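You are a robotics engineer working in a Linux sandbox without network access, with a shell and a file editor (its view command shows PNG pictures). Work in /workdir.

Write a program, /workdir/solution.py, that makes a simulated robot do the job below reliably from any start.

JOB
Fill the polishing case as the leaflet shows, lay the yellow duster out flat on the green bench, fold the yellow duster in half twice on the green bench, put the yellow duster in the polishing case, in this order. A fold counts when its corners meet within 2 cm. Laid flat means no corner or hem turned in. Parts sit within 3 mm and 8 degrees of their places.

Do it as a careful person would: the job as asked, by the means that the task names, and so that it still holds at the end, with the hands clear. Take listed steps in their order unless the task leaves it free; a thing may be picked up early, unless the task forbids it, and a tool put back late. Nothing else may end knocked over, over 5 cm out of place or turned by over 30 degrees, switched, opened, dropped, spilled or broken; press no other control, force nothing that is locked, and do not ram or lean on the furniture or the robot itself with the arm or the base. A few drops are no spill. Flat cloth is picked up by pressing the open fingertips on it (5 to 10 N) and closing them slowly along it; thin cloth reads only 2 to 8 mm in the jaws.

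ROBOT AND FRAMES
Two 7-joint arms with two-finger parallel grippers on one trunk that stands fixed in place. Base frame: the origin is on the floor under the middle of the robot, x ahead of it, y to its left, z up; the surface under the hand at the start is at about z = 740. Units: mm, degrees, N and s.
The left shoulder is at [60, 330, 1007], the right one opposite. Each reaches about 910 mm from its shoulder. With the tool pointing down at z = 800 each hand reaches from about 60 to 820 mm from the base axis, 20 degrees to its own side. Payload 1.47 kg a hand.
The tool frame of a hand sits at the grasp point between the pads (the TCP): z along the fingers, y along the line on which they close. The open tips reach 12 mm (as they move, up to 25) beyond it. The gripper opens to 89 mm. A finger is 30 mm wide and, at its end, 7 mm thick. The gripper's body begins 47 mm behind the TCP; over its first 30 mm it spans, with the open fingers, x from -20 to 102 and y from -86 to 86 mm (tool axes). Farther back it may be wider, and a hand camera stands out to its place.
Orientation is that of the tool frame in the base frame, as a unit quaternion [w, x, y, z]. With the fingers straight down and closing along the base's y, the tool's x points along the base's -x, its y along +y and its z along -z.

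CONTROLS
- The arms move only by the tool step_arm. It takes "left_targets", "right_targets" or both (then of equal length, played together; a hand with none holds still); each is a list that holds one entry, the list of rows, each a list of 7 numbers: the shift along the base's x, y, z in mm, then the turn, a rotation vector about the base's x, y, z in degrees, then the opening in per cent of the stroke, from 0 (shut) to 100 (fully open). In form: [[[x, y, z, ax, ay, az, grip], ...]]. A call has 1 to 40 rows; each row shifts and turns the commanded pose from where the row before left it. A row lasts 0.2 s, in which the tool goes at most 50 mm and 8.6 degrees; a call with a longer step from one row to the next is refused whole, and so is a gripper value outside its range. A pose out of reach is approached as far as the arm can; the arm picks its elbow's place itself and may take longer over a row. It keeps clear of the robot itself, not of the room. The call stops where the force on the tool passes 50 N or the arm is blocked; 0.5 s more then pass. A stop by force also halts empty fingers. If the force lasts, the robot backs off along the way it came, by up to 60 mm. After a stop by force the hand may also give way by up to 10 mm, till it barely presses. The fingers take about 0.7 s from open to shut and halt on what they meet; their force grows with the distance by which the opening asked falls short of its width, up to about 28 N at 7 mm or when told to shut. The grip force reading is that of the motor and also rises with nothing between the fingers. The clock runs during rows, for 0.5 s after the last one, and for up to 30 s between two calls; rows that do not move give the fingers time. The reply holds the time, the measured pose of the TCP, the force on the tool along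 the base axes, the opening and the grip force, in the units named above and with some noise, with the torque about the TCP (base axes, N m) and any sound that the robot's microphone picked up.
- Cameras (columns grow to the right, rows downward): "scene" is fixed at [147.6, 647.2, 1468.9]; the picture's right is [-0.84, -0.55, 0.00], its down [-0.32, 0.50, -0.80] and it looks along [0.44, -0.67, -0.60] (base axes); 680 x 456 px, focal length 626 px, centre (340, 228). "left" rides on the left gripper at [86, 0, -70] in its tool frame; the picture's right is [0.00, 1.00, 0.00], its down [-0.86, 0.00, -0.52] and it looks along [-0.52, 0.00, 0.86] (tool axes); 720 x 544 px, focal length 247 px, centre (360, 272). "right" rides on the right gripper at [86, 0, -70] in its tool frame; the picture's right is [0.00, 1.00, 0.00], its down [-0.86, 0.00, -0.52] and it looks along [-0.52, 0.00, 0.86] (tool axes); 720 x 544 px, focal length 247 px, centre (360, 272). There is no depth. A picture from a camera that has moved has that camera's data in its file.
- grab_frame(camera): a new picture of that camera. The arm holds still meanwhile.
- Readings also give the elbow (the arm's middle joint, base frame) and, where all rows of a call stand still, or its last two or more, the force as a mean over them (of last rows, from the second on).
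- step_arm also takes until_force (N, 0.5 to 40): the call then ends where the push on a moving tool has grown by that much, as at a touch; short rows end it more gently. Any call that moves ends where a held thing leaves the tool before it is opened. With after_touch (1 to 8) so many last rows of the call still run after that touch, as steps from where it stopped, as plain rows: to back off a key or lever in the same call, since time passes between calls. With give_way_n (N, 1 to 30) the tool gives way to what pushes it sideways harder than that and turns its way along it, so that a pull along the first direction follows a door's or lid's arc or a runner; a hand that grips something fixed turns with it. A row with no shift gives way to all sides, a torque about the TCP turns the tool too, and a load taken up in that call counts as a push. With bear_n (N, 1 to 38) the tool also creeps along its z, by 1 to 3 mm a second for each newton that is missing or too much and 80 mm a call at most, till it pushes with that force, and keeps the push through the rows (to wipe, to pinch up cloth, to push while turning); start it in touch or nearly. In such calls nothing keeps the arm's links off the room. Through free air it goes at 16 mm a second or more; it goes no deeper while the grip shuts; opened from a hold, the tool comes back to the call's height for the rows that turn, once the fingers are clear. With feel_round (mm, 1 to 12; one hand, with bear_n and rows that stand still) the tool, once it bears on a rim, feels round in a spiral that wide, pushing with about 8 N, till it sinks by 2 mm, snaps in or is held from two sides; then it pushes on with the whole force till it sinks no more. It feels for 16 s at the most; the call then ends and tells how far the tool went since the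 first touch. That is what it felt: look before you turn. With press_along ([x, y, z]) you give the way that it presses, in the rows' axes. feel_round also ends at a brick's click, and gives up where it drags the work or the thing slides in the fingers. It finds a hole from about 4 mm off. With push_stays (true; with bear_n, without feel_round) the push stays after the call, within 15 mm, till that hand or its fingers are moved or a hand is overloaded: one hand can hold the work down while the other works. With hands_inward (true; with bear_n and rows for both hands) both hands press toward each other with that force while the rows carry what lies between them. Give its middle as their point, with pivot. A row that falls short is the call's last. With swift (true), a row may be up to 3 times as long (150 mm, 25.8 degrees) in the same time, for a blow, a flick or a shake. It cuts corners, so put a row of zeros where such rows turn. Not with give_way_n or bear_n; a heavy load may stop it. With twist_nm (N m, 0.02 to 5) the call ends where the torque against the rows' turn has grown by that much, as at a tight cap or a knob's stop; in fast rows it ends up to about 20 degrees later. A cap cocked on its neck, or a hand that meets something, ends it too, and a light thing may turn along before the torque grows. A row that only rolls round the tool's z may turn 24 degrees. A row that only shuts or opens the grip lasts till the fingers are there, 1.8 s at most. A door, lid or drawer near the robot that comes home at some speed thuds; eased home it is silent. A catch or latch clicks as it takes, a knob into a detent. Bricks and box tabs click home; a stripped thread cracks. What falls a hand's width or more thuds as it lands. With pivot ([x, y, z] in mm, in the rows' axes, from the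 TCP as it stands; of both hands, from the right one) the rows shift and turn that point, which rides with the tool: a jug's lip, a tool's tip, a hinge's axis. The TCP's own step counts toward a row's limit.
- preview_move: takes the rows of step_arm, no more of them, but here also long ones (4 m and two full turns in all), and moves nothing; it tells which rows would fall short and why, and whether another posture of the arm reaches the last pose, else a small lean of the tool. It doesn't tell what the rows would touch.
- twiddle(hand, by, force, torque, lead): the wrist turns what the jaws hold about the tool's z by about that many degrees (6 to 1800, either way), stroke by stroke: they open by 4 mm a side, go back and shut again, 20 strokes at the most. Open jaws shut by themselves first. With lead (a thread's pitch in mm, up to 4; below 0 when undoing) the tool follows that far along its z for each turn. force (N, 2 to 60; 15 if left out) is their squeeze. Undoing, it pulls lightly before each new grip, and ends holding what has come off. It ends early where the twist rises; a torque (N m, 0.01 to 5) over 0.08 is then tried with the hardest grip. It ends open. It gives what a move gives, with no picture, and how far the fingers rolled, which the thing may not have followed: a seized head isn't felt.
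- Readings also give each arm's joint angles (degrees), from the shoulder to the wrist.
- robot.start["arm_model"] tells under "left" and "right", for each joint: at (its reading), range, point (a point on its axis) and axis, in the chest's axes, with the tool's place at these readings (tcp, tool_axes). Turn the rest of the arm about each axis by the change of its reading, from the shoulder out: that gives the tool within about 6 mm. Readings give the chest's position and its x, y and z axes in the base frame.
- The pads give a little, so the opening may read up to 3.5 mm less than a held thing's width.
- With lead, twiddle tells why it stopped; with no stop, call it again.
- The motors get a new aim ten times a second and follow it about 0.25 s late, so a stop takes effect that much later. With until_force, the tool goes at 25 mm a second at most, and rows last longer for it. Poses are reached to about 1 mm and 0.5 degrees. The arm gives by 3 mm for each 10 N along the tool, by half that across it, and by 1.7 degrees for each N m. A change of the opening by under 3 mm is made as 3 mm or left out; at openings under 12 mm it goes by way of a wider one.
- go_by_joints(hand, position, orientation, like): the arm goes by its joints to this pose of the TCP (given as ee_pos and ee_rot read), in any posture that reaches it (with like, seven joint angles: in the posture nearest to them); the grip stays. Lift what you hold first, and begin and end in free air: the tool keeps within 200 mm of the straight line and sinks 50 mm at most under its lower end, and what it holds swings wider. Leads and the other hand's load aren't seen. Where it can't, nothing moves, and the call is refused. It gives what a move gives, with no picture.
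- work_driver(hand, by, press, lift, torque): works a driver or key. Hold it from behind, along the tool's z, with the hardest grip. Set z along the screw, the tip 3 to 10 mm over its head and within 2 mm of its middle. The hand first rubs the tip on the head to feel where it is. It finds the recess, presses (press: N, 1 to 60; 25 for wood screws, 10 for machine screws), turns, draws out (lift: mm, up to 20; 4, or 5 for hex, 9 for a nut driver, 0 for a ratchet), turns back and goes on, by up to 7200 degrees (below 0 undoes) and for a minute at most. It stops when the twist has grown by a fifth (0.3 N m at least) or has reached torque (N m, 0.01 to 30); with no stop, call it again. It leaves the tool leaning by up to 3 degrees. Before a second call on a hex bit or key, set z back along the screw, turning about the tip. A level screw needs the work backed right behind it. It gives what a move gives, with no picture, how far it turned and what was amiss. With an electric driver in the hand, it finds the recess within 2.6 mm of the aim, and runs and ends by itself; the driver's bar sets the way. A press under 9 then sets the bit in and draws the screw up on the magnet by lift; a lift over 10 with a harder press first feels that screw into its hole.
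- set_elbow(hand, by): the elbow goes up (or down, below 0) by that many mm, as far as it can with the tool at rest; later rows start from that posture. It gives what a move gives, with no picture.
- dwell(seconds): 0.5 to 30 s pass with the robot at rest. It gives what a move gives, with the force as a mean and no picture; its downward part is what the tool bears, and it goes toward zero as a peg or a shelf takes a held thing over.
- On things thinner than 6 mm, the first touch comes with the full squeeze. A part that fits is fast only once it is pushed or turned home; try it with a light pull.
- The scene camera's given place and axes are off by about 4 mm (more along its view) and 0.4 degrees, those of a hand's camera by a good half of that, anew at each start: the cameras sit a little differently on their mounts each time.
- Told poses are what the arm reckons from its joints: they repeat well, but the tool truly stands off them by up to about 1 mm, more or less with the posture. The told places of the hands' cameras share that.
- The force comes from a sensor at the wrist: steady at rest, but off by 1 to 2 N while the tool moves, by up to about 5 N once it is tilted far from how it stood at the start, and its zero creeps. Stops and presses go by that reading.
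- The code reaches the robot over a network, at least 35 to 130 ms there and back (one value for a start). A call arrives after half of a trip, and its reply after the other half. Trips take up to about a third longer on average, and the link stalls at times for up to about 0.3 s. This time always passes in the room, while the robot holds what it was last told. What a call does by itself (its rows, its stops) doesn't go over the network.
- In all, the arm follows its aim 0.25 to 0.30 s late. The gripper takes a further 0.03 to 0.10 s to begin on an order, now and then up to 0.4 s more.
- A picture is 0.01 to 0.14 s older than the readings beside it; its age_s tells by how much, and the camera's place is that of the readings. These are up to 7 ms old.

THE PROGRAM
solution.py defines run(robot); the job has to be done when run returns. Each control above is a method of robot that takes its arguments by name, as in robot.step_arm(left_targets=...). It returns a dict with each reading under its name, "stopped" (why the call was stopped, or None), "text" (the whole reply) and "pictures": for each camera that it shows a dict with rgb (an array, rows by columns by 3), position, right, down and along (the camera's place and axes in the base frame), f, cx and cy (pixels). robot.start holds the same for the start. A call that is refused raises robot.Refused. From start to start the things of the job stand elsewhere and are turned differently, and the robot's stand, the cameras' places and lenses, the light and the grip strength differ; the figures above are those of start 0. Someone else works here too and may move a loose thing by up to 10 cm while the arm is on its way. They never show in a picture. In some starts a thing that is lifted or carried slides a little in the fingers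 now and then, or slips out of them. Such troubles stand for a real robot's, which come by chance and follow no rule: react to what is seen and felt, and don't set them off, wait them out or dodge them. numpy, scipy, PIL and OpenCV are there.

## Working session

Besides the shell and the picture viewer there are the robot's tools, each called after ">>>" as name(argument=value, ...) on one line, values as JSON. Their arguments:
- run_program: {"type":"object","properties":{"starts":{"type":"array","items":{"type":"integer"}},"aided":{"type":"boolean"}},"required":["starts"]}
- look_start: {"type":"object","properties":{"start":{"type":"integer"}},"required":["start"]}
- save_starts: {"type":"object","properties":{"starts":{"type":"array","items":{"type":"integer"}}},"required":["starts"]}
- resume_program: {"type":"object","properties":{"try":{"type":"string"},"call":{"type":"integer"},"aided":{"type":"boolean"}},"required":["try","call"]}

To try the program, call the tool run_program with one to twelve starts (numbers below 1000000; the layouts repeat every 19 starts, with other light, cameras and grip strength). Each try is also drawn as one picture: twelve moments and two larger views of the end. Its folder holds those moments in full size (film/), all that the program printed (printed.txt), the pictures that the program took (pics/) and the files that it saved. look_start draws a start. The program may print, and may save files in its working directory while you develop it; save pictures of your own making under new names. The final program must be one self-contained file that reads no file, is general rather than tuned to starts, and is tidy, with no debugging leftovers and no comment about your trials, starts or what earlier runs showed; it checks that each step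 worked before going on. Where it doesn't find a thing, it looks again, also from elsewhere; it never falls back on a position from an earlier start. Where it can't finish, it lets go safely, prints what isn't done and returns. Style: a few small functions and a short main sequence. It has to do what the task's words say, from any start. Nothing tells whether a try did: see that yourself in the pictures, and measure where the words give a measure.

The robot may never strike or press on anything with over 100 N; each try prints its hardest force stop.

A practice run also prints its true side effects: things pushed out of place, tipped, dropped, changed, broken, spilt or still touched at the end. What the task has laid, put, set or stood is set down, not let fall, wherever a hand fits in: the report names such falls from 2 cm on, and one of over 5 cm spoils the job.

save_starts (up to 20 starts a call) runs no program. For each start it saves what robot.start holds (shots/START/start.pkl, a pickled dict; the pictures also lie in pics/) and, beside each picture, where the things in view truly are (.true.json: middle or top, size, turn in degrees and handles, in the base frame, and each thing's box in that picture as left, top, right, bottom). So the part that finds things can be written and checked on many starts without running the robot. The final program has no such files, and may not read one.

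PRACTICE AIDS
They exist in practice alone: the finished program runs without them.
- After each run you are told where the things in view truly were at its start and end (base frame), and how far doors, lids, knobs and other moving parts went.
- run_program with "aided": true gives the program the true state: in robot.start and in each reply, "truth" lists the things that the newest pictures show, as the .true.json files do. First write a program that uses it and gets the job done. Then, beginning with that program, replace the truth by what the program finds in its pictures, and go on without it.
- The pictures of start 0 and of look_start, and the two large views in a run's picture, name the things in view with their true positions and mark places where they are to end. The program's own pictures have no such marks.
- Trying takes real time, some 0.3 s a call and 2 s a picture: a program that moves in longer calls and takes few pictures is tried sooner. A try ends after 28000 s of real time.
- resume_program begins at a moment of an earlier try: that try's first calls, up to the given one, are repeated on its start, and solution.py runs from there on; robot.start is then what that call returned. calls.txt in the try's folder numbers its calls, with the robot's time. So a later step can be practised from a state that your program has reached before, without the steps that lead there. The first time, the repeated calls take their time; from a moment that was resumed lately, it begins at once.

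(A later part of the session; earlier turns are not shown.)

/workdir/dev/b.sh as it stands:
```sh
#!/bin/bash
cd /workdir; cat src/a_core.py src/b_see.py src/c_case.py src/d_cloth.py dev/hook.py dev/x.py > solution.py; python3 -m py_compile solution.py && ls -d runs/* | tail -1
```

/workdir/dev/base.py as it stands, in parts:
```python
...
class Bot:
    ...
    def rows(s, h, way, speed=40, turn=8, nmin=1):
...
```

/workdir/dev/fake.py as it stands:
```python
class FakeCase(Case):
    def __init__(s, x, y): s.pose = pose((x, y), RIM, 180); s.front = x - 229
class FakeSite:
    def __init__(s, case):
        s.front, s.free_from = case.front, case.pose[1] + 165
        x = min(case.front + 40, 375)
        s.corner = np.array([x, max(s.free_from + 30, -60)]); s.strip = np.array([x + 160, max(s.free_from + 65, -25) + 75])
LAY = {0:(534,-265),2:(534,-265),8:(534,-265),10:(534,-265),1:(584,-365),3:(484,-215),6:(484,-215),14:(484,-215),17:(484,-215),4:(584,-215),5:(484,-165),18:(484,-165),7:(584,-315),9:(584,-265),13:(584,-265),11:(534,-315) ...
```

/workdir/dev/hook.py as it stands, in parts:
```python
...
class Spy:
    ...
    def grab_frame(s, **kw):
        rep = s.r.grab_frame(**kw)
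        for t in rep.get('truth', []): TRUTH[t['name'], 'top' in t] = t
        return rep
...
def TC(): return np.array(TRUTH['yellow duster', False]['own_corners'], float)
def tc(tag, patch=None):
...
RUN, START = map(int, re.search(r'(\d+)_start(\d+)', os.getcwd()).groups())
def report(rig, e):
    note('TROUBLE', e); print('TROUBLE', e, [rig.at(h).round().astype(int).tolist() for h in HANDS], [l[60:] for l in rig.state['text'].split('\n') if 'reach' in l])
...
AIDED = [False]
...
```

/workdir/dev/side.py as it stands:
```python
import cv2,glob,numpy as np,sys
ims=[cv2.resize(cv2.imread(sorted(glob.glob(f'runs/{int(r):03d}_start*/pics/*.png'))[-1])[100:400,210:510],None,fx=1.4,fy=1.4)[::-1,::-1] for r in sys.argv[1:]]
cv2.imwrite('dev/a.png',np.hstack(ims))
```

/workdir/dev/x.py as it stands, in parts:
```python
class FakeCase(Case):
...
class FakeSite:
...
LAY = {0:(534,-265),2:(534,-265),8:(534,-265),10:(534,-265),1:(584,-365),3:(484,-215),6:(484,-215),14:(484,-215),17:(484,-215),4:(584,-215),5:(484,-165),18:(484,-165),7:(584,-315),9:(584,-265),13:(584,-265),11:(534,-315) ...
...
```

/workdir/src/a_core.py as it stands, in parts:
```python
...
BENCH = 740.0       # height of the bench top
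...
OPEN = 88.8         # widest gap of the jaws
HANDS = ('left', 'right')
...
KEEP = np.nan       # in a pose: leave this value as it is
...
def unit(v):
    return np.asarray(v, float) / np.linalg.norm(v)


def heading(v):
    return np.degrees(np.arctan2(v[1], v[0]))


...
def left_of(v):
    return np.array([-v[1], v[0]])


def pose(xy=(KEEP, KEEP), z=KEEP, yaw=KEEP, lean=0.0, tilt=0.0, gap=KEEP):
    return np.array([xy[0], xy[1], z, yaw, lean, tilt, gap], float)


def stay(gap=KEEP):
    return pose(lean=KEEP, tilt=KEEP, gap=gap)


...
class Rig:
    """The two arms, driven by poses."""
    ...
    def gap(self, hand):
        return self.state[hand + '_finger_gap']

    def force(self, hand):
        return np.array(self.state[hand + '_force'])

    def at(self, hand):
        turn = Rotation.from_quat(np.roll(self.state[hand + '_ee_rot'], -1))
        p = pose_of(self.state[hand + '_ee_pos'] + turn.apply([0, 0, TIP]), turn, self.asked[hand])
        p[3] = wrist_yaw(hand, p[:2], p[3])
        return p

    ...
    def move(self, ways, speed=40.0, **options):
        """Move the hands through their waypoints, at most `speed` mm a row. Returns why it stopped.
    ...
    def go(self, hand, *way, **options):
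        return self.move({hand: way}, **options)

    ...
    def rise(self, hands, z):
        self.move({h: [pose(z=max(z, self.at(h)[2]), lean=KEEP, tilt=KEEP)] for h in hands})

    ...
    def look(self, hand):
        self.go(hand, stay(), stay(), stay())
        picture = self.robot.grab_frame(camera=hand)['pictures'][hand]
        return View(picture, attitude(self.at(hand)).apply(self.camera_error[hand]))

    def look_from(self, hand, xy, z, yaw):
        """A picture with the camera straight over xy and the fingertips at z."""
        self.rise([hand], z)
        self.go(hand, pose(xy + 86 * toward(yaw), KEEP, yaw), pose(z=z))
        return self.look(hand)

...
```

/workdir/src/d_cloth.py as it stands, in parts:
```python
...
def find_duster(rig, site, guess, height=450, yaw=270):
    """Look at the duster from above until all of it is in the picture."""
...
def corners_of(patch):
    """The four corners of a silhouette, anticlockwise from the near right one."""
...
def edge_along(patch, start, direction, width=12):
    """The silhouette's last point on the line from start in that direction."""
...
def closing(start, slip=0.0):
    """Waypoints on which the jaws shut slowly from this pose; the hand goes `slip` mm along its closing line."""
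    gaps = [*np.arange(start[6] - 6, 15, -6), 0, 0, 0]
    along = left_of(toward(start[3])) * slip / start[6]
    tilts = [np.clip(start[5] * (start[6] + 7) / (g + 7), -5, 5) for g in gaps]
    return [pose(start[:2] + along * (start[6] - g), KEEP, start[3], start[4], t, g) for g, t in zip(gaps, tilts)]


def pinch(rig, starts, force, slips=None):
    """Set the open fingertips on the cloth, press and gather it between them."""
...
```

>>> resume_program(try="084_start37", call=291, aided=true)

```text
start 37: the program ran to its end; ended at 514 s after 10 calls; force stops 0; side effects: lk duster is still touched; picture: runs/096_start37/film.png
truly, at the start (base frame, mm): white compound bar middle [301.0, -63.0, 783.0], turned -104.0 degrees; red compound bar middle [336.0, -127.0, 783.0], turned 125.0 degrees; blue compound bar middle [324.0, -176.0, 783.0], turned -90.0 degrees; hard buffing wheel middle [276.0, -269.0, 758.0], turned -116.0 degrees; yellow duster middle [627.0, 425.0, 753.0], its own corners [[498.0, 382.0, 741.0], [710.0, 329.0, 741.0], [747.0, 481.0, 741.0], [553.0, 533.0, 741.0]], 40% lying open; green bench top [645.0, -92.0, 740.0], turned -90.0 degrees; polishing case top [484.0, -117.0, 758.0], turned -90.0 degrees; polishing case middle [484.0, -165.0, 779.0], turned -90.0 degrees; polishing board middle [442.0, -165.0, 746.0], turned -90.0 degrees; polishing leaflet middle [790.0, -144.0, 873.0], turned -76.0 degrees
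truly, at the end (base frame, mm): white compound bar middle [410.0, -263.0, 805.0], turned -90.0 degrees; red compound bar middle [449.0, -263.0, 805.0], turned 90.0 degrees; blue compound bar middle [489.0, -263.0, 805.0], turned -91.0 degrees; hard buffing wheel middle [547.0, -262.0, 784.0], turned -111.0 degrees; yellow duster middle [380.0, 94.0, 824.0], its own corners [[326.0, 147.0, 741.0], [340.0, 146.0, 741.0], [303.0, 99.0, 834.0], [299.0, 93.0, 829.0]], 15% lying open; green bench top [645.0, -92.0, 740.0], turned -90.0 degrees; polishing case top [484.0, -117.0, 758.0], turned -90.0 degrees; polishing board middle [442.0, -165.0, 746.0], turned -90.0 degrees; polishing case middle [485.0, -165.0, 779.0], turned -90.0 degrees; red tape gun middle [644.0, 679.0, 769.0], turned 10.0 degrees
{'k': 0, 'force': 14}
fold2 spread 11 T1,T2,B2 - B1 [[-7, 9, 0], [-7, 7, 4], [-3, 5, 4]]
z 730.4 744.4 gap 12.8 11.2 T1,B1,B2,T2 - tips [[-47, 55, -130], [-33, 54, -130], [-70, 7, -37], [-74, 1, -42]]
```

```bash
cd /workdir; python3 dev/side.py 94 95 96
```

```text
(no output)
```

View /workdir/dev/a.png

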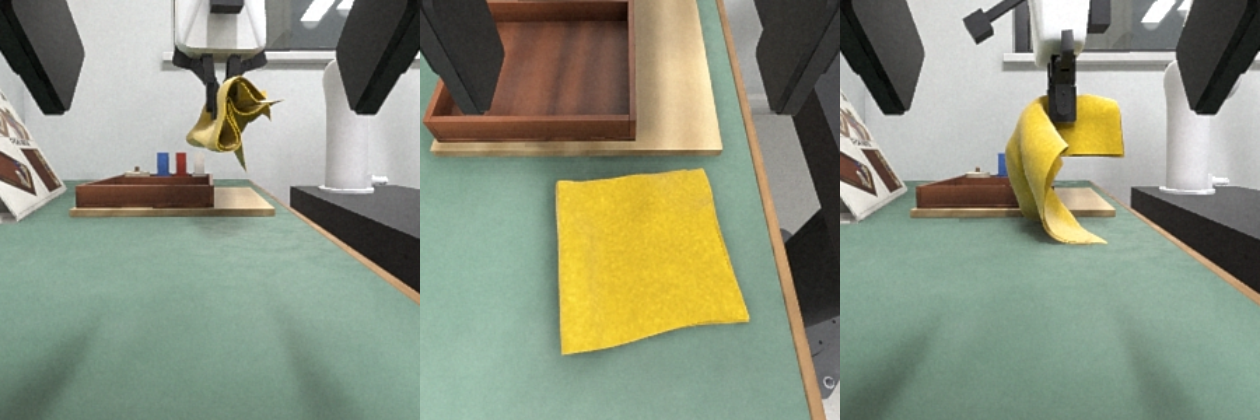

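```bash
cd /workdir; cat dev/fake.py > dev/x.py; cat >> dev/x.py <<'EOF'
def assist(rig, patch, GL=44, FL=7, up=35, inn=10, lean=28, lane=85, G=76, deep=50, low=749, tilt=4):
    c = corners_of(patch)
    across = unit(c[1] - c[2]); way = -left_of(across)
    far = {h: edge_along(patch, c[2] + across * l, -way, 15) for h, l in (('left', 22), ('right', lane))}
    start = pose(far['left'] + way * (GL / 2 - 3), BENCH, heading(across), 0, -4, GL)
    rig.go('left', pose(start, 860, *start[3:]))
    pinch(rig, {'left': start}, FL, {'left': -GL / 2})
    p = rig.at('left')
    rig.go('left', pose(p[:2] + way * inn, 743 + up, KEEP, lean), speed=8)
    print('left gap', rig.gap('left')); 
    yaw = heading(-across)
    r = pose(far['right'] + way * (deep - G / 2), low, yaw, 0, tilt, G)
    rig.go('right', pose(r[:2] + across * 60, 880, yaw, gap=G), pose(r, 815, *r[3:]), speed=25)
    rig.look('right'); tc('raised')
    rig.go('right', pose(r, low - 8 * 0.8, *r[3:]), stay(), speed=12)
    rig.look('right'); print('force', rig.force('right'))
    rig.go('right', *[pose(far['right'] + way * (deep - g / 2), low - 3 - 3.8 * (g / G) ** 2, yaw, 0, tilt, g) for g in [*np.arange(G - 8, 15, -8), 0, 0, 0]])
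    rig.look('right'); print('gap', rig.gap('right'), rig.force('right')); tc('clamped')
    rig.go('left', stay(30), stay())
    rig.go('left', pose(p[:2] - across * 50, 830, KEEP, lean), pose(p[:2] - across * 200, 850, 270, 55, gap=OPEN), speed=25)
    p = rig.at('right')
    rig.go('right', pose(p[:2] + way * 10, 780), pose(p[:2] + way * 60, 850), pose(p[:2] + way * 70, 885), speed=12)
    rig.look('left')
    print('gap', rig.gap('right'), 'T1,B1,B2,T2 - tips', (TC() - rig.at('right')[:3]).round().astype(int).tolist())
VAR = [dict()]
def run(robot):
    rig = Rig(Spy(robot)); AIDED[0] = 'truth' in robot.start
    case = FakeCase(*LAY[START % 19]); site = FakeSite(case); v = VAR[RUN - 97]; print(v)
    try:
        patch = find_duster(rig, site, site.strip - (70, 0), 300); tc('fold2')
        assist(rig, patch, **v)
    except Trouble as e: report(rig, e)
EOF
dev/b.sh
```

```text
runs/096_start37
```

>>> resume_program(try="084_start37", call=291, aided=true)

```text
start 37: the program ran to its end; ended at 526 s after 22 calls; force stops 0; side effects: lk duster is still touched; picture: runs/097_start37/film.png
truly, at the start (base frame, mm): white compound bar middle [301.0, -63.0, 783.0], turned -104.0 degrees; red compound bar middle [336.0, -127.0, 783.0], turned 125.0 degrees; blue compound bar middle [324.0, -176.0, 783.0], turned -90.0 degrees; hard buffing wheel middle [276.0, -269.0, 758.0], turned -116.0 degrees; yellow duster middle [627.0, 425.0, 753.0], its own corners [[498.0, 382.0, 741.0], [710.0, 329.0, 741.0], [747.0, 481.0, 741.0], [553.0, 533.0, 741.0]], 40% lying open; green bench top [645.0, -92.0, 740.0], turned -90.0 degrees; polishing case top [484.0, -117.0, 758.0], turned -90.0 degrees; polishing case middle [484.0, -165.0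, 779.0], turned -90.0 degrees; polishing board middle [442.0, -165.0, 746.0], turned -90.0 degrees; polishing leaflet middle [790.0, -144.0, 873.0], turned -76.0 degrees
truly, at the end (base frame, mm): white compound bar middle [410.0, -263.0, 805.0], turned -90.0 degrees; red compound bar middle [449.0, -263.0, 805.0], turned 90.0 degrees; blue compound bar middle [489.0, -263.0, 805.0], turned -91.0 degrees; hard buffing wheel middle [547.0, -262.0, 784.0], turned -111.0 degrees; yellow duster middle [325.0, 101.0, 824.0], its own corners [[295.0, 140.0, 741.0], [319.0, 141.0, 750.0], [286.0, 148.0, 741.0], [290.0, 131.0, 741.0]], 10% lying open; green bench top [645.0, -92.0, 740.0], turned -90.0 degrees; polishing board middle [442.0, -165.0, 746.0], turned -90.0 degrees; polishing case middle [485.0, -165.0, 779.0], turned -90.0 degrees; red tape gun middle [644.0, 679.0, 769.0], turned 10.0 degrees
{}
fold2 spread 11 T1,T2,B2 - B1 [[-7, 9, 0], [-7, 7, 4], [-3, 5, 4]]
left gap 3.6
raised spread 19 T1,T2,B2 - B1 [[-7, 9, 0], [-4, 9, 4], [9, 17, 3]]
force [-0.3  0.8  1.3]
gap 6.8 [1.  1.2 2.8]
clamped spread 20 T1,T2,B2 - B1 [[-9, 9, 1], [-6, 9, 3], [6, 19, 3]]
gap 4.0 T1,B1,B2,T2 - tips [[-35, 59, -143], [-11, 60, -134], [-44, 67, -143], [-40, 50, -143]]
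```

```bash
cd /workdir; cat > dev/side.py <<'EOF'
import cv2,glob,numpy as np,sys
n=int(sys.argv[1]); rows=[]
for r in sys.argv[2:]:
    fs=sorted(glob.glob(f'runs/{int(r):03d}_start*/pics/*.png'))[-n:]
    ims=[cv2.imread(f)[100:400,190:530][::-1,::-1] for f in fs]
    ims+=[ims[0]*0]*(n-len(ims))
    rows.append(np.hstack(ims))
im=np.vstack(rows) if n>1 else np.hstack(rows)
cv2.imwrite('dev/a.png',im)
EOF
python3 dev/side.py 4 97
```

```text
(no output)
```

View /workdir/dev/a.png

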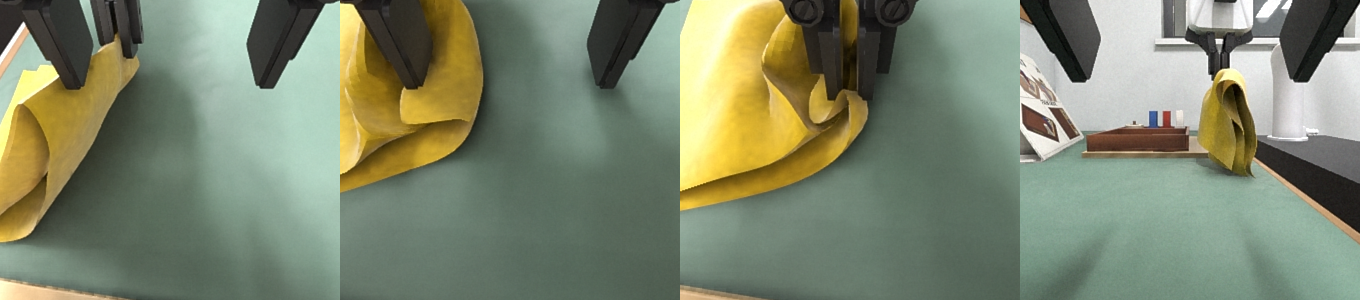

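```bash
cd /workdir; sed -i 's/^VAR = .*/VAR = [dict(deep=85, G=80), dict(GL=34, FL=6, up=30, inn=6, deep=72, G=76)]/; s/RUN - 97/RUN - 98/; s/pose(p\[:2\] + way \* 70, 885)/pose(p[:2] + way * 70, 900)/' dev/x.py; dev/b.sh
```

```text
runs/097_start37
```

>>> resume_program(try="084_start37", call=291, aided=true)

```text
start 37: the program ran to its end; ended at 527 s after 22 calls; force stops 0; side effects: lk duster is still touched; picture: runs/098_start37/film.png
truly, at the start (base frame, mm): white compound bar middle [301.0, -63.0, 783.0], turned -104.0 degrees; red compound bar middle [336.0, -127.0, 783.0], turned 125.0 degrees; blue compound bar middle [324.0, -176.0, 783.0], turned -90.0 degrees; hard buffing wheel middle [276.0, -269.0, 758.0], turned -116.0 degrees; yellow duster middle [627.0, 425.0, 753.0], its own corners [[498.0, 382.0, 741.0], [710.0, 329.0, 741.0], [747.0, 481.0, 741.0], [553.0, 533.0, 741.0]], 40% lying open; green bench top [645.0, -92.0, 740.0], turned -90.0 degrees; polishing case top [484.0, -117.0, 758.0], turned -90.0 degrees; polishing case middle [484.0, -165.0, 779.0], turned -90.0 degrees; polishing board middle [442.0, -165.0, 746.0], turned -90.0 degrees; polishing leaflet middle [790.0, -144.0, 873.0], turned -76.0 degrees
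truly, at the end (base frame, mm): white compound bar middle [410.0, -263.0, 805.0], turned -90.0 degrees; red compound bar middle [449.0, -263.0, 805.0], turned 90.0 degrees; blue compound bar middle [489.0, -263.0, 805.0], turned -91.0 degrees; hard buffing wheel middle [547.0, -262.0, 784.0], turned -111.0 degrees; yellow duster middle [292.0, 91.0, 886.0], its own corners [[278.0, 143.0, 797.0], [288.0, 140.0, 805.0], [262.0, 140.0, 813.0], [270.0, 138.0, 805.0]], 9% lying open; green bench top [645.0, -92.0, 740.0], turned -90.0 degrees; polishing board middle [442.0, -165.0, 746.0], turned -90.0 degrees; polishing case middle [485.0, -165.0, 779.0], turned -90.0 degrees; red tape gun middle [644.0, 679.0, 769.0], turned 10.0 degrees
{'deep': 85, 'G': 80}
fold2 spread 11 T1,T2,B2 - B1 [[-7, 9, 0], [-7, 7, 4], [-3, 5, 4]]
left gap 12.4
raised spread 12 T1,T2,B2 - B1 [[-8, 9, 0], [-7, 8, 3], [1, 12, 3]]
force [ 0.1  0.6 -0.2]
gap 6.8 [2.4 2.2 0.8]
clamped spread 14 T1,T2,B2 - B1 [[-7, 10, 1], [-7, 8, 3], [2, 14, 3]]
gap 2.4 T1,B1,B2,T2 - tips [[-17, 67, -103], [-7, 64, -95], [-33, 64, -87], [-25, 62, -95]]
```

>>> resume_program(try="084_start37", call=291, aided=true)

```text
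start 37: the program ran to its end; ended at 526 s after 22 calls; force stops 0; side effects: lk duster is still touched; picture: runs/099_start37/film.png
truly, at the start (base frame, mm): white compound bar middle [301.0, -63.0, 783.0], turned -104.0 degrees; red compound bar middle [336.0, -127.0, 783.0], turned 125.0 degrees; blue compound bar middle [324.0, -176.0, 783.0], turned -90.0 degrees; hard buffing wheel middle [276.0, -269.0, 758.0], turned -116.0 degrees; yellow duster middle [627.0, 425.0, 753.0], its own corners [[498.0, 382.0, 741.0], [710.0, 329.0, 741.0], [747.0, 481.0, 741.0], [553.0, 533.0, 741.0]], 40% lying open; green bench top [645.0, -92.0, 740.0], turned -90.0 degrees; polishing case top [484.0, -117.0, 758.0], turned -90.0 degrees; polishing case middle [484.0, -165.0, 779.0], turned -90.0 degrees; polishing board middle [442.0, -165.0, 746.0], turned -90.0 degrees; polishing leaflet middle [790.0, -144.0, 873.0], turned -76.0 degrees
truly, at the end (base frame, mm): white compound bar middle [410.0, -263.0, 805.0], turned -90.0 degrees; red compound bar middle [449.0, -263.0, 805.0], turned 90.0 degrees; blue compound bar middle [489.0, -263.0, 805.0], turned -91.0 degrees; hard buffing wheel middle [547.0, -262.0, 784.0], turned -111.0 degrees; yellow duster middle [308.0, 88.0, 886.0], its own corners [[309.0, 135.0, 795.0], [313.0, 128.0, 802.0], [301.0, 141.0, 812.0], [300.0, 133.0, 804.0]], 9% lying open; green bench top [645.0, -92.0, 740.0], turned -90.0 degrees; polishing board middle [442.0, -165.0, 746.0], turned -90.0 degrees; polishing case middle [485.0, -165.0, 779.0], turned -90.0 degrees; red tape gun middle [644.0, 679.0, 769.0], turned 10.0 degrees
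{'GL': 34, 'FL': 6, 'up': 30, 'inn': 6, 'deep': 72, 'G': 76}
fold2 spread 11 T1,T2,B2 - B1 [[-7, 9, 0], [-7, 7, 4], [-3, 5, 4]]
left gap 4.0
raised spread 16 T1,T2,B2 - B1 [[-7, 10, 0], [-5, 9, 3], [3, 15, 3]]
force [ 0.1  0.5 -0.3]
gap 6.0 [ 8.8  4.  -1. ]
clamped spread 11 T1,T2,B2 - B1 [[-7, 9, 0], [-6, 6, 3], [0, 11, 3]]
gap 2.4 T1,B1,B2,T2 - tips [[1, 57, -103], [5, 50, -96], [-7, 63, -86], [-8, 55, -94]]
```

```bash
cd /workdir; python3 dev/side.py 4 98 99
```

```text
(no output)
```

View /workdir/dev/a.png

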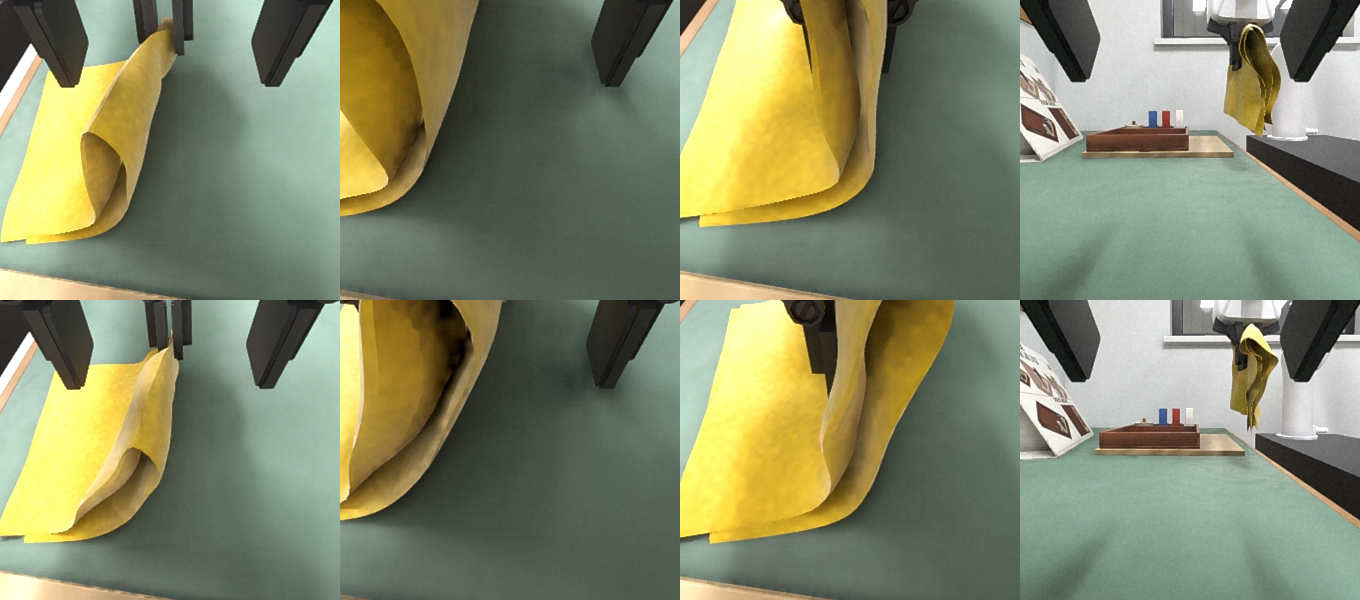

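```bash
cd /workdir; cat dev/fake.py > dev/x.py; cat >> dev/x.py <<'EOF'
def assist(rig, case, patch, GL=34, FL=6, up=30, inn=6, lean=28, lane=85, G=70, deep=48, low=749, mode='drag'):
    c = corners_of(patch)
    across = unit(c[1] - c[2]); way = -left_of(across)
    far = {h: edge_along(patch, c[2] + across * l, -way, 15) for h, l in (('left', 22), ('right', lane))}
    free = (edge_along(patch, far['right'], way) - far['right']) @ way - deep
    aside = (far['right'] - c.mean(0)) @ across
    start = pose(far['left'] + way * (GL / 2 - 3), BENCH, heading(across), 0, -4, GL)
    rig.go('left', pose(start, 860, *start[3:]))
    pinch(rig, {'left': start}, FL, {'left': -GL / 2})
    p = rig.at('left')
    rig.go('left', pose(p[:2] + way * inn, 743 + up, KEEP, lean), speed=8)
    gl = rig.gap('left')
    r = pose(far['right'] + way * deep, low, heading(-across), gap=G)
    rig.go('right', pose(r[:2] + across * 60, 880, r[3], gap=G), pose(r, 815), r, speed=25)
    rig.go('right', *closing(r)); print('gaps', gl, rig.gap('right'), rig.force('right'), 'free', round(free)); rig.look('right'); tc('clamped')
    rig.go('left', stay(30), stay())
    rig.go('left', pose(p[:2] - across * 50, 830, KEEP, lean), pose(p[:2] - across * 200, 850, 270, 55, gap=OPEN), speed=25)
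    rig.go('right', pose(r[:2] + way * 10, 780), pose(r[:2] + way * 60, 850), pose(r[:2] + way * 70, 915), speed=12)
    rig.look('left')
    print('gap', rig.gap('right'), 'T1,B1,B2,T2 - tips', (TC() - rig.at('right')[:3]).round().astype(int).tolist())
    end = 74 - deep
    def at(x, z, gap=KEEP): return pose(case.at(-x, aside - 50), z, case.pose[3] - 90, gap=gap)
    def at(x, z, gap=KEEP): return pose(case.pose[:2] + (x, 50 - aside), z, case.pose[3] - 90, gap=gap)
    if mode == 'drag':
        rig.go('right', at(-140, 915), at(-140, 885), at(-90, 855), at(-20, 810), at(end - 8, 785), at(end, 768), speed=12)
    else:
        rig.go('right', at(-80, 915), at(-80, 758 + free + 8), at(-55, 758 + free - 10), at(-10, 810), at(end - 8, 785), at(end, 768), speed=12)
    rig.look('right'); tc('laid')
    rig.go('right', at(end + 8, 768, 30), at(end + 15, 790), at(end + 35, 840), speed=8)
VAR = [dict(), dict(mode='lay')]
def run(robot):
    rig = Rig(Spy(robot)); AIDED[0] = 'truth' in robot.start
    case = FakeCase(*LAY[START % 19]); site = FakeSite(case); v = VAR[RUN - 100]; print(v)
    try:
        patch = find_duster(rig, site, site.strip - (70, 0), 300); tc('fold2')
        assist(rig, case, patch, **v)
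        rig.look_from('right', case.at(0, -10), 900, 90); tc('case')
    except Trouble as e: report(rig, e)
EOF
dev/b.sh
```

```text
runs/099_start37
```

>>> resume_program(try="084_start37", call=291, aided=true)

```text
start 37: the program ran to its end; ended at 564 s after 25 calls; force stops 0; side effects: none; picture: runs/100_start37/film.png
truly, at the start (base frame, mm): white compound bar middle [301.0, -63.0, 783.0], turned -104.0 degrees; red compound bar middle [336.0, -127.0, 783.0], turned 125.0 degrees; blue compound bar middle [324.0, -176.0, 783.0], turned -90.0 degrees; hard buffing wheel middle [276.0, -269.0, 758.0], turned -116.0 degrees; yellow duster middle [627.0, 425.0, 753.0], its own corners [[498.0, 382.0, 741.0], [710.0, 329.0, 741.0], [747.0, 481.0, 741.0], [553.0, 533.0, 741.0]], 40% lying open; green bench top [645.0, -92.0, 740.0], turned -90.0 degrees; polishing case top [484.0, -117.0, 758.0], turned -90.0 degrees; polishing case middle [484.0, -165.0, 779.0], turned -90.0 degrees; polishing board middle [442.0, -165.0, 746.0], turned -90.0 degrees; polishing leaflet middle [790.0, -144.0, 873.0], turned -76.0 degrees
truly, at the end (base frame, mm): white compound bar middle [410.0, -263.0, 805.0], turned -90.0 degrees; red compound bar middle [450.0, -263.0, 805.0], turned 90.0 degrees; blue compound bar middle [490.0, -263.0, 805.0], turned -91.0 degrees; hard buffing wheel middle [547.0, -262.0, 784.0], turned -111.0 degrees; yellow duster middle [499.0, -109.0, 761.0], its own corners [[417.0, -37.0, 759.0], [423.0, -50.0, 759.0], [446.0, -33.0, 760.0], [421.0, -51.0, 764.0]], 28% lying open; green bench top [645.0, -92.0, 740.0], turned -90.0 degrees; polishing case top [484.0, -117.0, 758.0], turned -90.0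 degrees; polishing board middle [442.0, -165.0, 746.0], turned -90.0 degrees; polishing case middle [485.0, -165.0, 779.0], turned -90.0 degrees; polishing leaflet middle [790.0, -144.0, 873.0], turned -76.0 degrees; red tape gun middle [644.0, 679.0, 769.0], turned 10.0 degrees
{}
fold2 spread 11 T1,T2,B2 - B1 [[-7, 9, 0], [-7, 7, 4], [-3, 5, 4]]
gaps 4.4 6.0 [0.9 1.1 2.4] free 104
clamped spread 31 T1,T2,B2 - B1 [[-8, 8, 0], [-5, 4, 5], [19, 22, 3]]
gap 2.8 T1,B1,B2,T2 - tips [[-4, 74, -110], [0, 65, -103], [-35, 74, -73], [-24, 62, -100]]
laid spread 28 T1,T2,B2 - B1 [[-7, 12, 1], [-3, -2, 7], [19, 15, 4]]
case spread 31 T1,T2,B2 - B1 [[-6, 13, 0], [-2, -1, 5], [23, 17, 1]]
```

>>> resume_program(try="084_start37", call=291, aided=true)

```text
start 37: the program ran to its end; ended at 565 s after 25 calls; force stops 0; side effects: none; picture: runs/101_start37/film.png
truly, at the start (base frame, mm): white compound bar middle [301.0, -63.0, 783.0], turned -104.0 degrees; red compound bar middle [336.0, -127.0, 783.0], turned 125.0 degrees; blue compound bar middle [324.0, -176.0, 783.0], turned -90.0 degrees; hard buffing wheel middle [276.0, -269.0, 758.0], turned -116.0 degrees; yellow duster middle [627.0, 425.0, 753.0], its own corners [[498.0, 382.0, 741.0], [710.0, 329.0, 741.0], [747.0, 481.0, 741.0], [553.0, 533.0, 741.0]], 40% lying open; green bench top [645.0, -92.0, 740.0], turned -90.0 degrees; polishing case top [484.0, -117.0, 758.0], turned -90.0 degrees; polishing case middle [484.0, -165.0, 779.0], turned -90.0 degrees; polishing board middle [442.0, -165.0, 746.0], turned -90.0 degrees; polishing leaflet middle [790.0, -144.0, 873.0], turned -76.0 degrees
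truly, at the end (base frame, mm): white compound bar middle [410.0, -263.0, 805.0], turned -90.0 degrees; red compound bar middle [449.0, -263.0, 805.0], turned 90.0 degrees; blue compound bar middle [489.0, -263.0, 805.0], turned -91.0 degrees; hard buffing wheel middle [547.0, -262.0, 784.0], turned -111.0 degrees; yellow duster middle [505.0, -115.0, 762.0], its own corners [[425.0, -44.0, 759.0], [431.0, -62.0, 759.0], [436.0, -49.0, 764.0], [426.0, -58.0, 767.0]], 26% lying open; green bench top [645.0, -92.0, 740.0], turned -90.0 degrees; polishing case top [484.0, -117.0, 758.0], turned -90.0 degrees; polishing board middle [442.0, -165.0, 746.0], turned -90.0 degrees; polishing case middle [485.0, -165.0, 779.0], turned -90.0 degrees; polishing leaflet middle [790.0, -144.0, 873.0], turned -76.0 degrees; red tape gun middle [644.0, 679.0, 769.0], turned 10.0 degrees
{'mode': 'lay'}
fold2 spread 11 T1,T2,B2 - B1 [[-7, 9, 0], [-7, 7, 4], [-3, 5, 4]]
gaps 4.8 4.8 [2.  1.7 2.3] free 104
clamped spread 11 T1,T2,B2 - B1 [[-8, 8, 0], [-5, 2, 3], [1, 9, 3]]
gap 2.4 T1,B1,B2,T2 - tips [[12, 61, -105], [12, 48, -101], [-4, 66, -87], [-9, 58, -97]]
laid spread 21 T1,T2,B2 - B1 [[-7, 19, 0], [-11, 1, 9], [-4, 14, 5]]
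case spread 19 T1,T2,B2 - B1 [[-6, 18, 0], [-5, 4, 8], [5, 13, 5]]
```

```bash
cd /workdir; sed -i 's/\[100:400,190:530\]/[40:380,190:530]/' dev/side.py; python3 dev/side.py 4 100 101
```

```text
(no output)
```

View /workdir/dev/a.png

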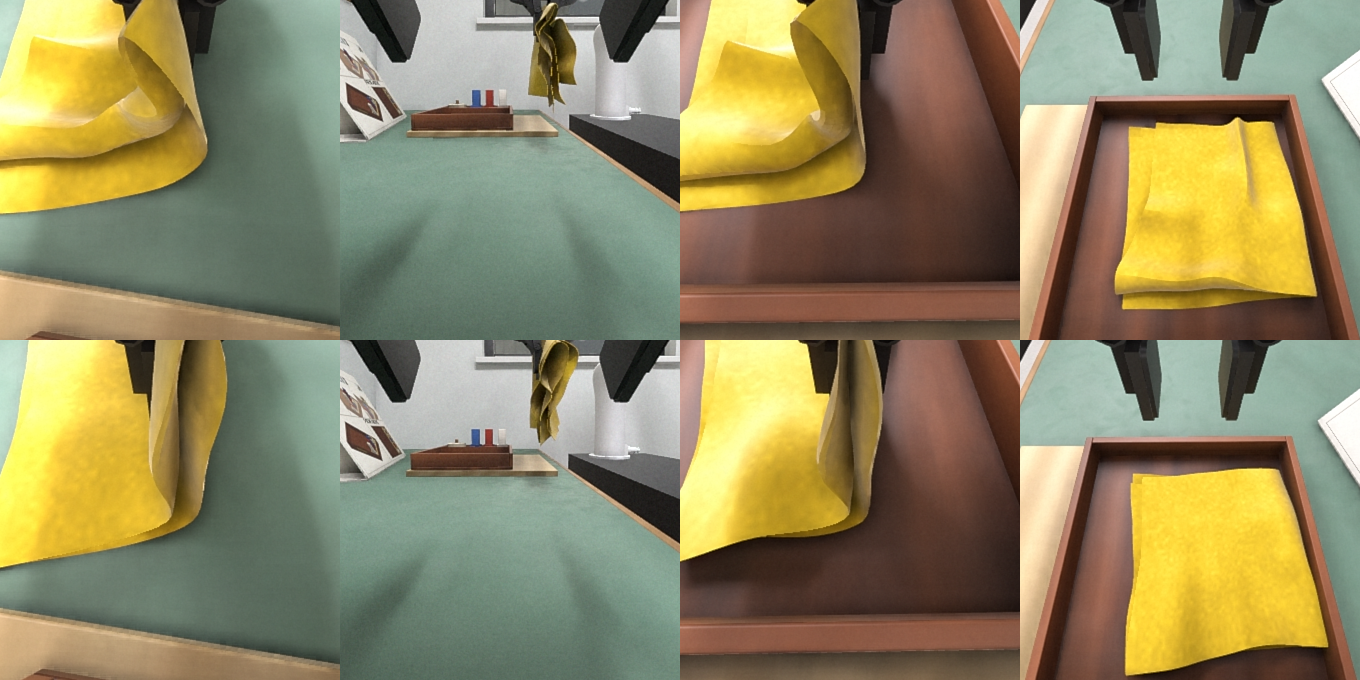

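```bash
cd /workdir; cat dev/fake.py > dev/x.py; cat >> dev/x.py <<'EOF'
LAST = [None]
def delta(rig, tag):
    rig.robot.grab_frame(camera='left'); c = TC(); d = (c[[0, 3, 2]] - c[1])[:, :2]
    s = '' if LAST[0] is None else '%s %s' % (tag, (d - LAST[0]).round().astype(int).ravel().tolist()); LAST[0] = d
    return s.replace(', ', ',')
def cycle(rig, site, patch, GL=34, FL=6, up=22, inn=14, lean=28, lane=85, G=70, deep=70, low=747, follow=10, lean0=0, drag=40):
    c = corners_of(patch)
    across = unit(c[1] - c[2]); way = -left_of(across)
    far = {h: edge_along(patch, c[2] + across * l, -way, 15) for h, l in (('left', 22), ('right', lane))}
    free = (edge_along(patch, far['right'], way) - far['right']) @ way - deep
    aside = (far['right'] - c.mean(0)) @ across
    delta(rig, '')
    start = pose(far['left'] + way * (GL / 2 - 3), BENCH, heading(across), lean0, -4, GL)
    rig.go('left', pose(start, 860, *start[3:]))
    pinch(rig, {'left': start}, FL, {'left': -GL / 2})
    p = rig.at('left'); out = [delta(rig, 'pinch')]
    rig.go('left', pose(p[:2] + way * inn, 743 + up, KEEP, lean), speed=8)
    gl = rig.gap('left'); out.append(delta(rig, 'raise'))
    r = pose(far['right'] + way * (deep - G / 2), low - 3, heading(-across), gap=G)
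    rig.go('right', pose(r[:2] + across * 60, 880, r[3], gap=G), pose(r, 815), r, speed=25)
    rig.look('right')
    gaps = [*np.arange(G - 8, 15, -8), 0, 0, 0]
    p = rig.at('left')
    rig.move({'right': [pose(far['right'] + way * (deep - g / 2), low + 1 - 4 * (g / G) ** 2, gap=g) for g in gaps],
              'left': [pose(p[:2] + way * follow * np.clip(1 - g / 30, 0, 1), lean=KEEP) for g in gaps]})
    f = rig.force('right'); gr = rig.gap('right'); out.append(delta(rig, 'clamp'))
    rig.go('left', stay(30), stay())
    rig.go('left', pose(p[:2] - across * 50, 830, KEEP, lean), pose(p[:2] - across * 200, 850, 270, 55, gap=OPEN), speed=25)
    out.append(delta(rig, 'let'))
    r = rig.at('right')
    rig.go('right', pose(r[:2] + way * 10, 780), pose(r[:2] + way * 50, 850), pose(r[:2] + way * 50, 890), speed=12)
    rig.look('left'); g2 = rig.gap('right')
    end = 74 - deep
    def at(x, z, gap=KEEP): return pose(site.strip + (x - 45, 20 - aside), z - 18, 90, gap=gap)
    rig.go('right', at(-75 - drag, 908), at(-75 - drag, 758 + free + 8), at(-50 - drag, 758 + free - 10), at(-25 - drag, 805), at(end - 8, 785), at(end, 768), speed=12)
    rig.go('right', at(end + 8, 768, 30), at(end + 15, 790), at(end + 35, 840), speed=8)
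    out.append(delta(rig, 'laid'))
    print('gaps %.1f %.1f %.1f F %.1f' % (gl, gr, g2, np.linalg.norm(f)), *out)
    rig.go('right', pose(site.strip + (-50, -200), 900, 90))
VAR = [dict(), dict(inn=20), dict(lean0=10), dict(up=16, inn=12, deep=66), dict(GL=28, FL=5, deep=64), dict(follow=0), dict(drag=0)]
def run(robot):
    rig = Rig(Spy(robot)); AIDED[0] = 'truth' in robot.start
    case = FakeCase(*LAY[START % 19]); site = FakeSite(case)
    for v in VAR:
      try:
        patch = find_duster(rig, site, site.strip - (70, 0), 300); tc(str(v))
        cycle(rig, site, patch, **v)
      except Trouble as e: report(rig, e); rig.rise(HANDS, 880)
EOF
dev/b.sh
```

```text
runs/101_start37
```

>>> resume_program(try="084_start37", call=291, aided=true)

```text
start 37: the program crashed; ended at 544 s after 35 calls; force stops 0; side effects: none; picture: runs/102_start37/film.png
truly, at the start (base frame, mm): white compound bar middle [301.0, -63.0, 783.0], turned -104.0 degrees; red compound bar middle [336.0, -127.0, 783.0], turned 125.0 degrees; blue compound bar middle [324.0, -176.0, 783.0], turned -90.0 degrees; hard buffing wheel middle [276.0, -269.0, 758.0], turned -116.0 degrees; yellow duster middle [627.0, 425.0, 753.0], its own corners [[498.0, 382.0, 741.0], [710.0, 329.0, 741.0], [747.0, 481.0, 741.0], [553.0, 533.0, 741.0]], 40% lying open; green bench top [645.0, -92.0, 740.0], turned -90.0 degrees; polishing case top [484.0, -117.0, 758.0], turned -90.0 degrees; polishing case middle [484.0, -165.0, 779.0], turned -90.0 degrees; polishing board middle [442.0, -165.0, 746.0], turned -90.0 degrees; polishing leaflet middle [790.0, -144.0, 873.0], turned -76.0 degrees
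truly, at the end (base frame, mm): white compound bar middle [410.0, -263.0, 805.0], turned -90.0 degrees; red compound bar middle [449.0, -263.0, 805.0], turned 90.0 degrees; blue compound bar middle [489.0, -263.0, 805.0], turned -91.0 degrees; hard buffing wheel middle [547.0, -262.0, 784.0], turned -111.0 degrees; yellow duster middle [396.0, 156.0, 743.0], its own corners [[305.0, 217.0, 741.0], [323.0, 217.0, 741.0], [321.0, 213.0, 744.0], [312.0, 206.0, 746.0]], 28% lying open; green bench top [645.0, -92.0, 740.0], turned -90.0 degrees; polishing case top [484.0, -117.0, 758.0], turned -90.0 degrees; polishing board middle [442.0, -165.0, 746.0], turned -90.0 degrees; polishing case middle [485.0, -165.0, 779.0], turned -90.0 degrees; polishing leaflet middle [790.0, -144.0, 873.0], turned -76.0 degrees
{} spread 11 T1,T2,B2 - B1 [[-7, 9, 0], [-7, 7, 4], [-3, 5, 4]]
gaps 4.4 3.6 2.8 F 4.9 pinch [-1,0,1,2,6,12] raise [1,0,0,-1,0,0] clamp [-1,0,0,-4,-2,-4] let [-1,-1,-1,-1,-1,-1] laid [-9,-7,-6,-13,-6,-17]
{'inn': 20} spread 18 T1,T2,B2 - B1 [[-18, 1, 0], [-13, -10, 4], [-6, -5, 3]]
TROUBLE the pinch caught no cloth [[448, 208, 744, 274, 0, -5, 0], [405, -59, 900, 90, 0, 0, 30]] []
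Traceback (most recent call last):
  File "solution.py", line 860, in run
    cycle(rig, site, patch, **v)
    ~~~~~^^^^^^^^^^^^^^^^^^^^^^^
  File "solution.py", line 828, in cycle
    pinch(rig, {'left': start}, FL, {'left': -GL / 2})
    ~~~~~^^^^^^^^^^^^^^^^^^^^^^^^^^^^^^^^^^^^^^^^^^^^^
  File "solution.py", line 677, in pinch
    raise Trouble('the pinch caught no cloth')
<run_path>.Trouble: the pinch caught no cloth

During handling of the above exception, another exception occurred:

Traceback (most recent call last):
  File "solution.py", line 861, in run
    except Trouble as e: report(rig, e); rig.rise(HANDS, 880)
                                         ~~~~~~~~^^^^^^^^^^^^
  File "solution.py", line 189, in rise
    self.move({h: [pose(z=max(z, self.at(h)[2]), lean=KEEP, tilt=KEEP)] for h in hands})
    ~~~~~~~~~^^^^^^^^^^^^^^^^^^^^^^^^^^^^^^^^^^^^^^^^^^^^^^^^^^^^^^^^^^^^^^^^^^^^^^^^^^^
  File "solution.py", line 179, in move
    raise Trouble(f'the {missed[0]} hand did not get there: {stopped or "out of reach"}')
<run_path>.Trouble: the left hand did not get there: stopped in row 3 (left hand): the held thing left the tool; the commanded pose is now the measured one
```

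```bash
cd /workdir; cat dev/fake.py > dev/x.py; cat >> dev/x.py <<'EOF'
LAST = [None]
def delta(rig, tag):
    rig.robot.grab_frame(camera='right'); c = TC(); d = np.vstack([c[[0, 3, 2]] - c[1], c[1]])[:, :2]
    s = '' if LAST[0] is None else '%s %s' % (tag, '|'.join('%d,%d' % tuple(v) for v in (d - LAST[0]).round())); LAST[0] = d
    return s
def cycle(rig, site, patch, GL=40, FL=9, up=25, inn=14, lean=28, laneL=45, lane=108, to=32, G=70, deep=58, low=750, loose=22, drag=20):
    c = corners_of(patch)
    across = unit(c[1] - c[2]); way = -left_of(across)
    far = {h: edge_along(patch, c[2] + across * l, -way, 15) for h, l in (('left', laneL), ('right', lane))}
    free = (edge_along(patch, far['right'], way) - far['right']) @ way - deep
    aside = (c[2] + across * to - c.mean(0)) @ across
    delta(rig, '')
    start = pose(far['left'] + way * (GL / 2 - 3), BENCH, heading(across), 0, -4, GL)
    rig.go('left', pose(start, 860, *start[3:]))
    pinch(rig, {'left': start}, FL, {'left': -GL / 2})
    p = rig.at('left'); out = [delta(rig, 'pinch')]
    rig.go('left', pose(p[:2] + way * inn, 743 + up, KEEP, lean), speed=8)
    gl = rig.gap('left')
    r = pose(far['right'] + way * (deep - 8), low, heading(-across), gap=G)
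    rig.go('right', pose(r[:2] + across * 60, 880, r[3], gap=G), pose(r, 815), r, speed=25)
    mid = far['right'] + way * deep
    rig.go('right', pose(mid, low, gap=loose + 14), pose(gap=loose), stay(), speed=4)
    out.append(delta(rig, 'prop'))
    rig.go('left', stay(30), stay())
    rig.go('left', pose(p[:2] - across * 50, 830, KEEP, lean), pose(p[:2] - across * 230, 850, 270, 55, gap=OPEN), speed=25)
    rig.go('right', pose(mid - across * (lane - to), low), speed=8)
    out.append(delta(rig, 'slid'))
    rig.go('right', stay(14), stay(0), stay(), stay())
    gr = rig.gap('right'); out.append(delta(rig, 'clamp'))
    r = rig.at('right')
    rig.go('right', pose(r[:2] + way * 10, 780), pose(r[:2] + way * 50, 850), pose(r[:2] + way * 50, 890), speed=12)
    rig.look('left'); g2 = rig.gap('right')
    end = 74 - deep
    def at(x, z, gap=KEEP): return pose(site.strip + (x - 45, -aside), z - 18, 90, gap=gap)
    rig.go('right', at(-75 - drag, 908), at(-75 - drag, 758 + free + 8), at(-50 - drag, 758 + free - 10), at(-25 - drag, 805), at(end - 8, 785), at(end, 768), speed=12)
    rig.go('right', at(end + 8, 768, 30), at(end + 15, 790), at(end + 35, 840), speed=8)
    out.append(delta(rig, 'laid').rsplit('|', 1)[0])
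    print('gaps %.1f %.1f %.1f' % (gl, gr, g2), *out)
    rig.go('right', pose(site.strip + (-50, -200), 900, 90))
VAR = [dict(), dict(), dict(laneL=60, lane=122)]
def run(robot):
    rig = Rig(Spy(robot)); AIDED[0] = 'truth' in robot.start
    case = FakeCase(*LAY[START % 19]); site = FakeSite(case)
    for v in VAR:
      try:
        patch = find_duster(rig, site, site.strip - (70, 0), 300); tc(str(v))
        cycle(rig, site, patch, **v)
      except Trouble as e: report(rig, e); rig.move({h: [stay(40), pose(z=880)] for h in HANDS}, swift=False)
EOF
dev/b.sh
```

```text
runs/102_start37
```

>>> resume_program(try="084_start37", call=291, aided=true)

```text
start 37: the program ran to its end; ended at 655 s after 81 calls; force stops 0; side effects: none; picture: runs/103_start37/film.png
truly, at the start (base frame, mm): white compound bar middle [301.0, -63.0, 783.0], turned -104.0 degrees; red compound bar middle [336.0, -127.0, 783.0], turned 125.0 degrees; blue compound bar middle [324.0, -176.0, 783.0], turned -90.0 degrees; hard buffing wheel middle [276.0, -269.0, 758.0], turned -116.0 degrees; yellow duster middle [627.0, 425.0, 753.0], its own corners [[498.0, 382.0, 741.0], [710.0, 329.0, 741.0], [747.0, 481.0, 741.0], [553.0, 533.0, 741.0]], 40% lying open; green bench top [645.0, -92.0, 740.0], turned -90.0 degrees; polishing case top [484.0, -117.0, 758.0], turned -90.0 degrees; polishing case middle [484.0, -165.0, 779.0], turned -90.0 degrees; polishing board middle [442.0, -165.0, 746.0], turned -90.0 degrees; polishing leaflet middle [790.0, -144.0, 873.0], turned -76.0 degrees
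truly, at the end (base frame, mm): white compound bar middle [410.0, -263.0, 805.0], turned -90.0 degrees; red compound bar middle [449.0, -263.0, 805.0], turned 90.0 degrees; blue compound bar middle [489.0, -263.0, 805.0], turned -91.0 degrees; hard buffing wheel middle [547.0, -262.0, 784.0], turned -111.0 degrees; yellow duster middle [402.0, 222.0, 752.0], its own corners [[310.0, 221.0, 741.0], [347.0, 205.0, 740.0], [304.0, 280.0, 741.0], [310.0, 241.0, 742.0]], 29% lying open; green bench top [645.0, -92.0, 740.0], turned -90.0 degrees; polishing case top [484.0, -117.0, 758.0], turned -90.0 degrees; polishing board middle [442.0, -165.0, 746.0], turned -90.0 degrees; polishing case middle [485.0, -165.0, 779.0], turned -90.0 degrees; polishing leaflet middle [790.0, -144.0, 873.0], turned -76.0 degrees; red tape gun middle [644.0, 679.0, 769.0], turned 10.0 degrees
{} spread 11 T1,T2,B2 - B1 [[-7, 9, 0], [-7, 7, 4], [-3, 5, 4]]
gaps 2.8 6.0 2.8 pinch 2,1|1,2|2,2|0,18 prop -4,-3|-1,-5|5,7|-16,-42 slid -1,-2|-1,-2|-4,-1|-12,-7 clamp 0,1|2,3|8,8|2,1 laid -24,3|-36,-10|-36,-8
{} spread 42 T1,T2,B2 - B1 [[-34, 9, 1], [-42, -5, 2], [-28, 13, 3]]
gaps 3.6 4.4 3.6 pinch 1,0|2,0|3,1|-7,0 prop 1,-6|4,-8|0,17|-9,-10 slid 1,-18|9,-18|-19,-10|-32,16 clamp 4,7|5,7|12,-2|2,3 laid -10,22|-14,29|2,19
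{'laneL': 60, 'lane': 122} spread 54 T1,T2,B2 - B1 [[-37, 14, 0], [-36, 5, 2], [-30, 38, 23]]
gaps 2.4 2.8 2.8 pinch 5,-2|6,-3|17,16|-13,4 prop -6,-28|-2,-24|-17,13|4,-27 slid 5,-12|7,-10|-26,-24|-41,55 clamp 1,1|2,0|-1,-10|5,1 laid -5,43|-14,68|14,42
```

```bash
cd /workdir; cat > dev/strip.py <<'EOF'
import cv2,glob,numpy as np,sys
r=int(sys.argv[1]); cols=int(sys.argv[2]); sc=float(sys.argv[3]); pick=eval(sys.argv[4]) if len(sys.argv)>4 else None
fs=[f for f in sorted(glob.glob(f'runs/{r:03d}_start*/pics/*.png')) if '/000_' not in f]
if pick: fs=[fs[i] for i in pick if -len(fs)<=i<len(fs)]
ims=[]
for f in fs:
    im=np.ascontiguousarray(cv2.imread(f)[40:380,190:530][::-1,::-1]); im=cv2.resize(im,None,fx=sc,fy=sc,interpolation=cv2.INTER_AREA)
    cv2.putText(im,f.split('/')[-1][:-4],(5,14),0,0.45,(0,0,255),1); ims.append(im)
while len(ims)%cols: ims.append(ims[0]*0)
cv2.imwrite('dev/a.png',np.vstack([np.hstack(ims[i:i+cols]) for i in range(0,len(ims),cols)])); print(len(fs))
EOF
python3 dev/strip.py 103 5 0.75 "[8*k+i for k in range(3) for i in (0,3,4,5,6)]"
```

```text
15
```

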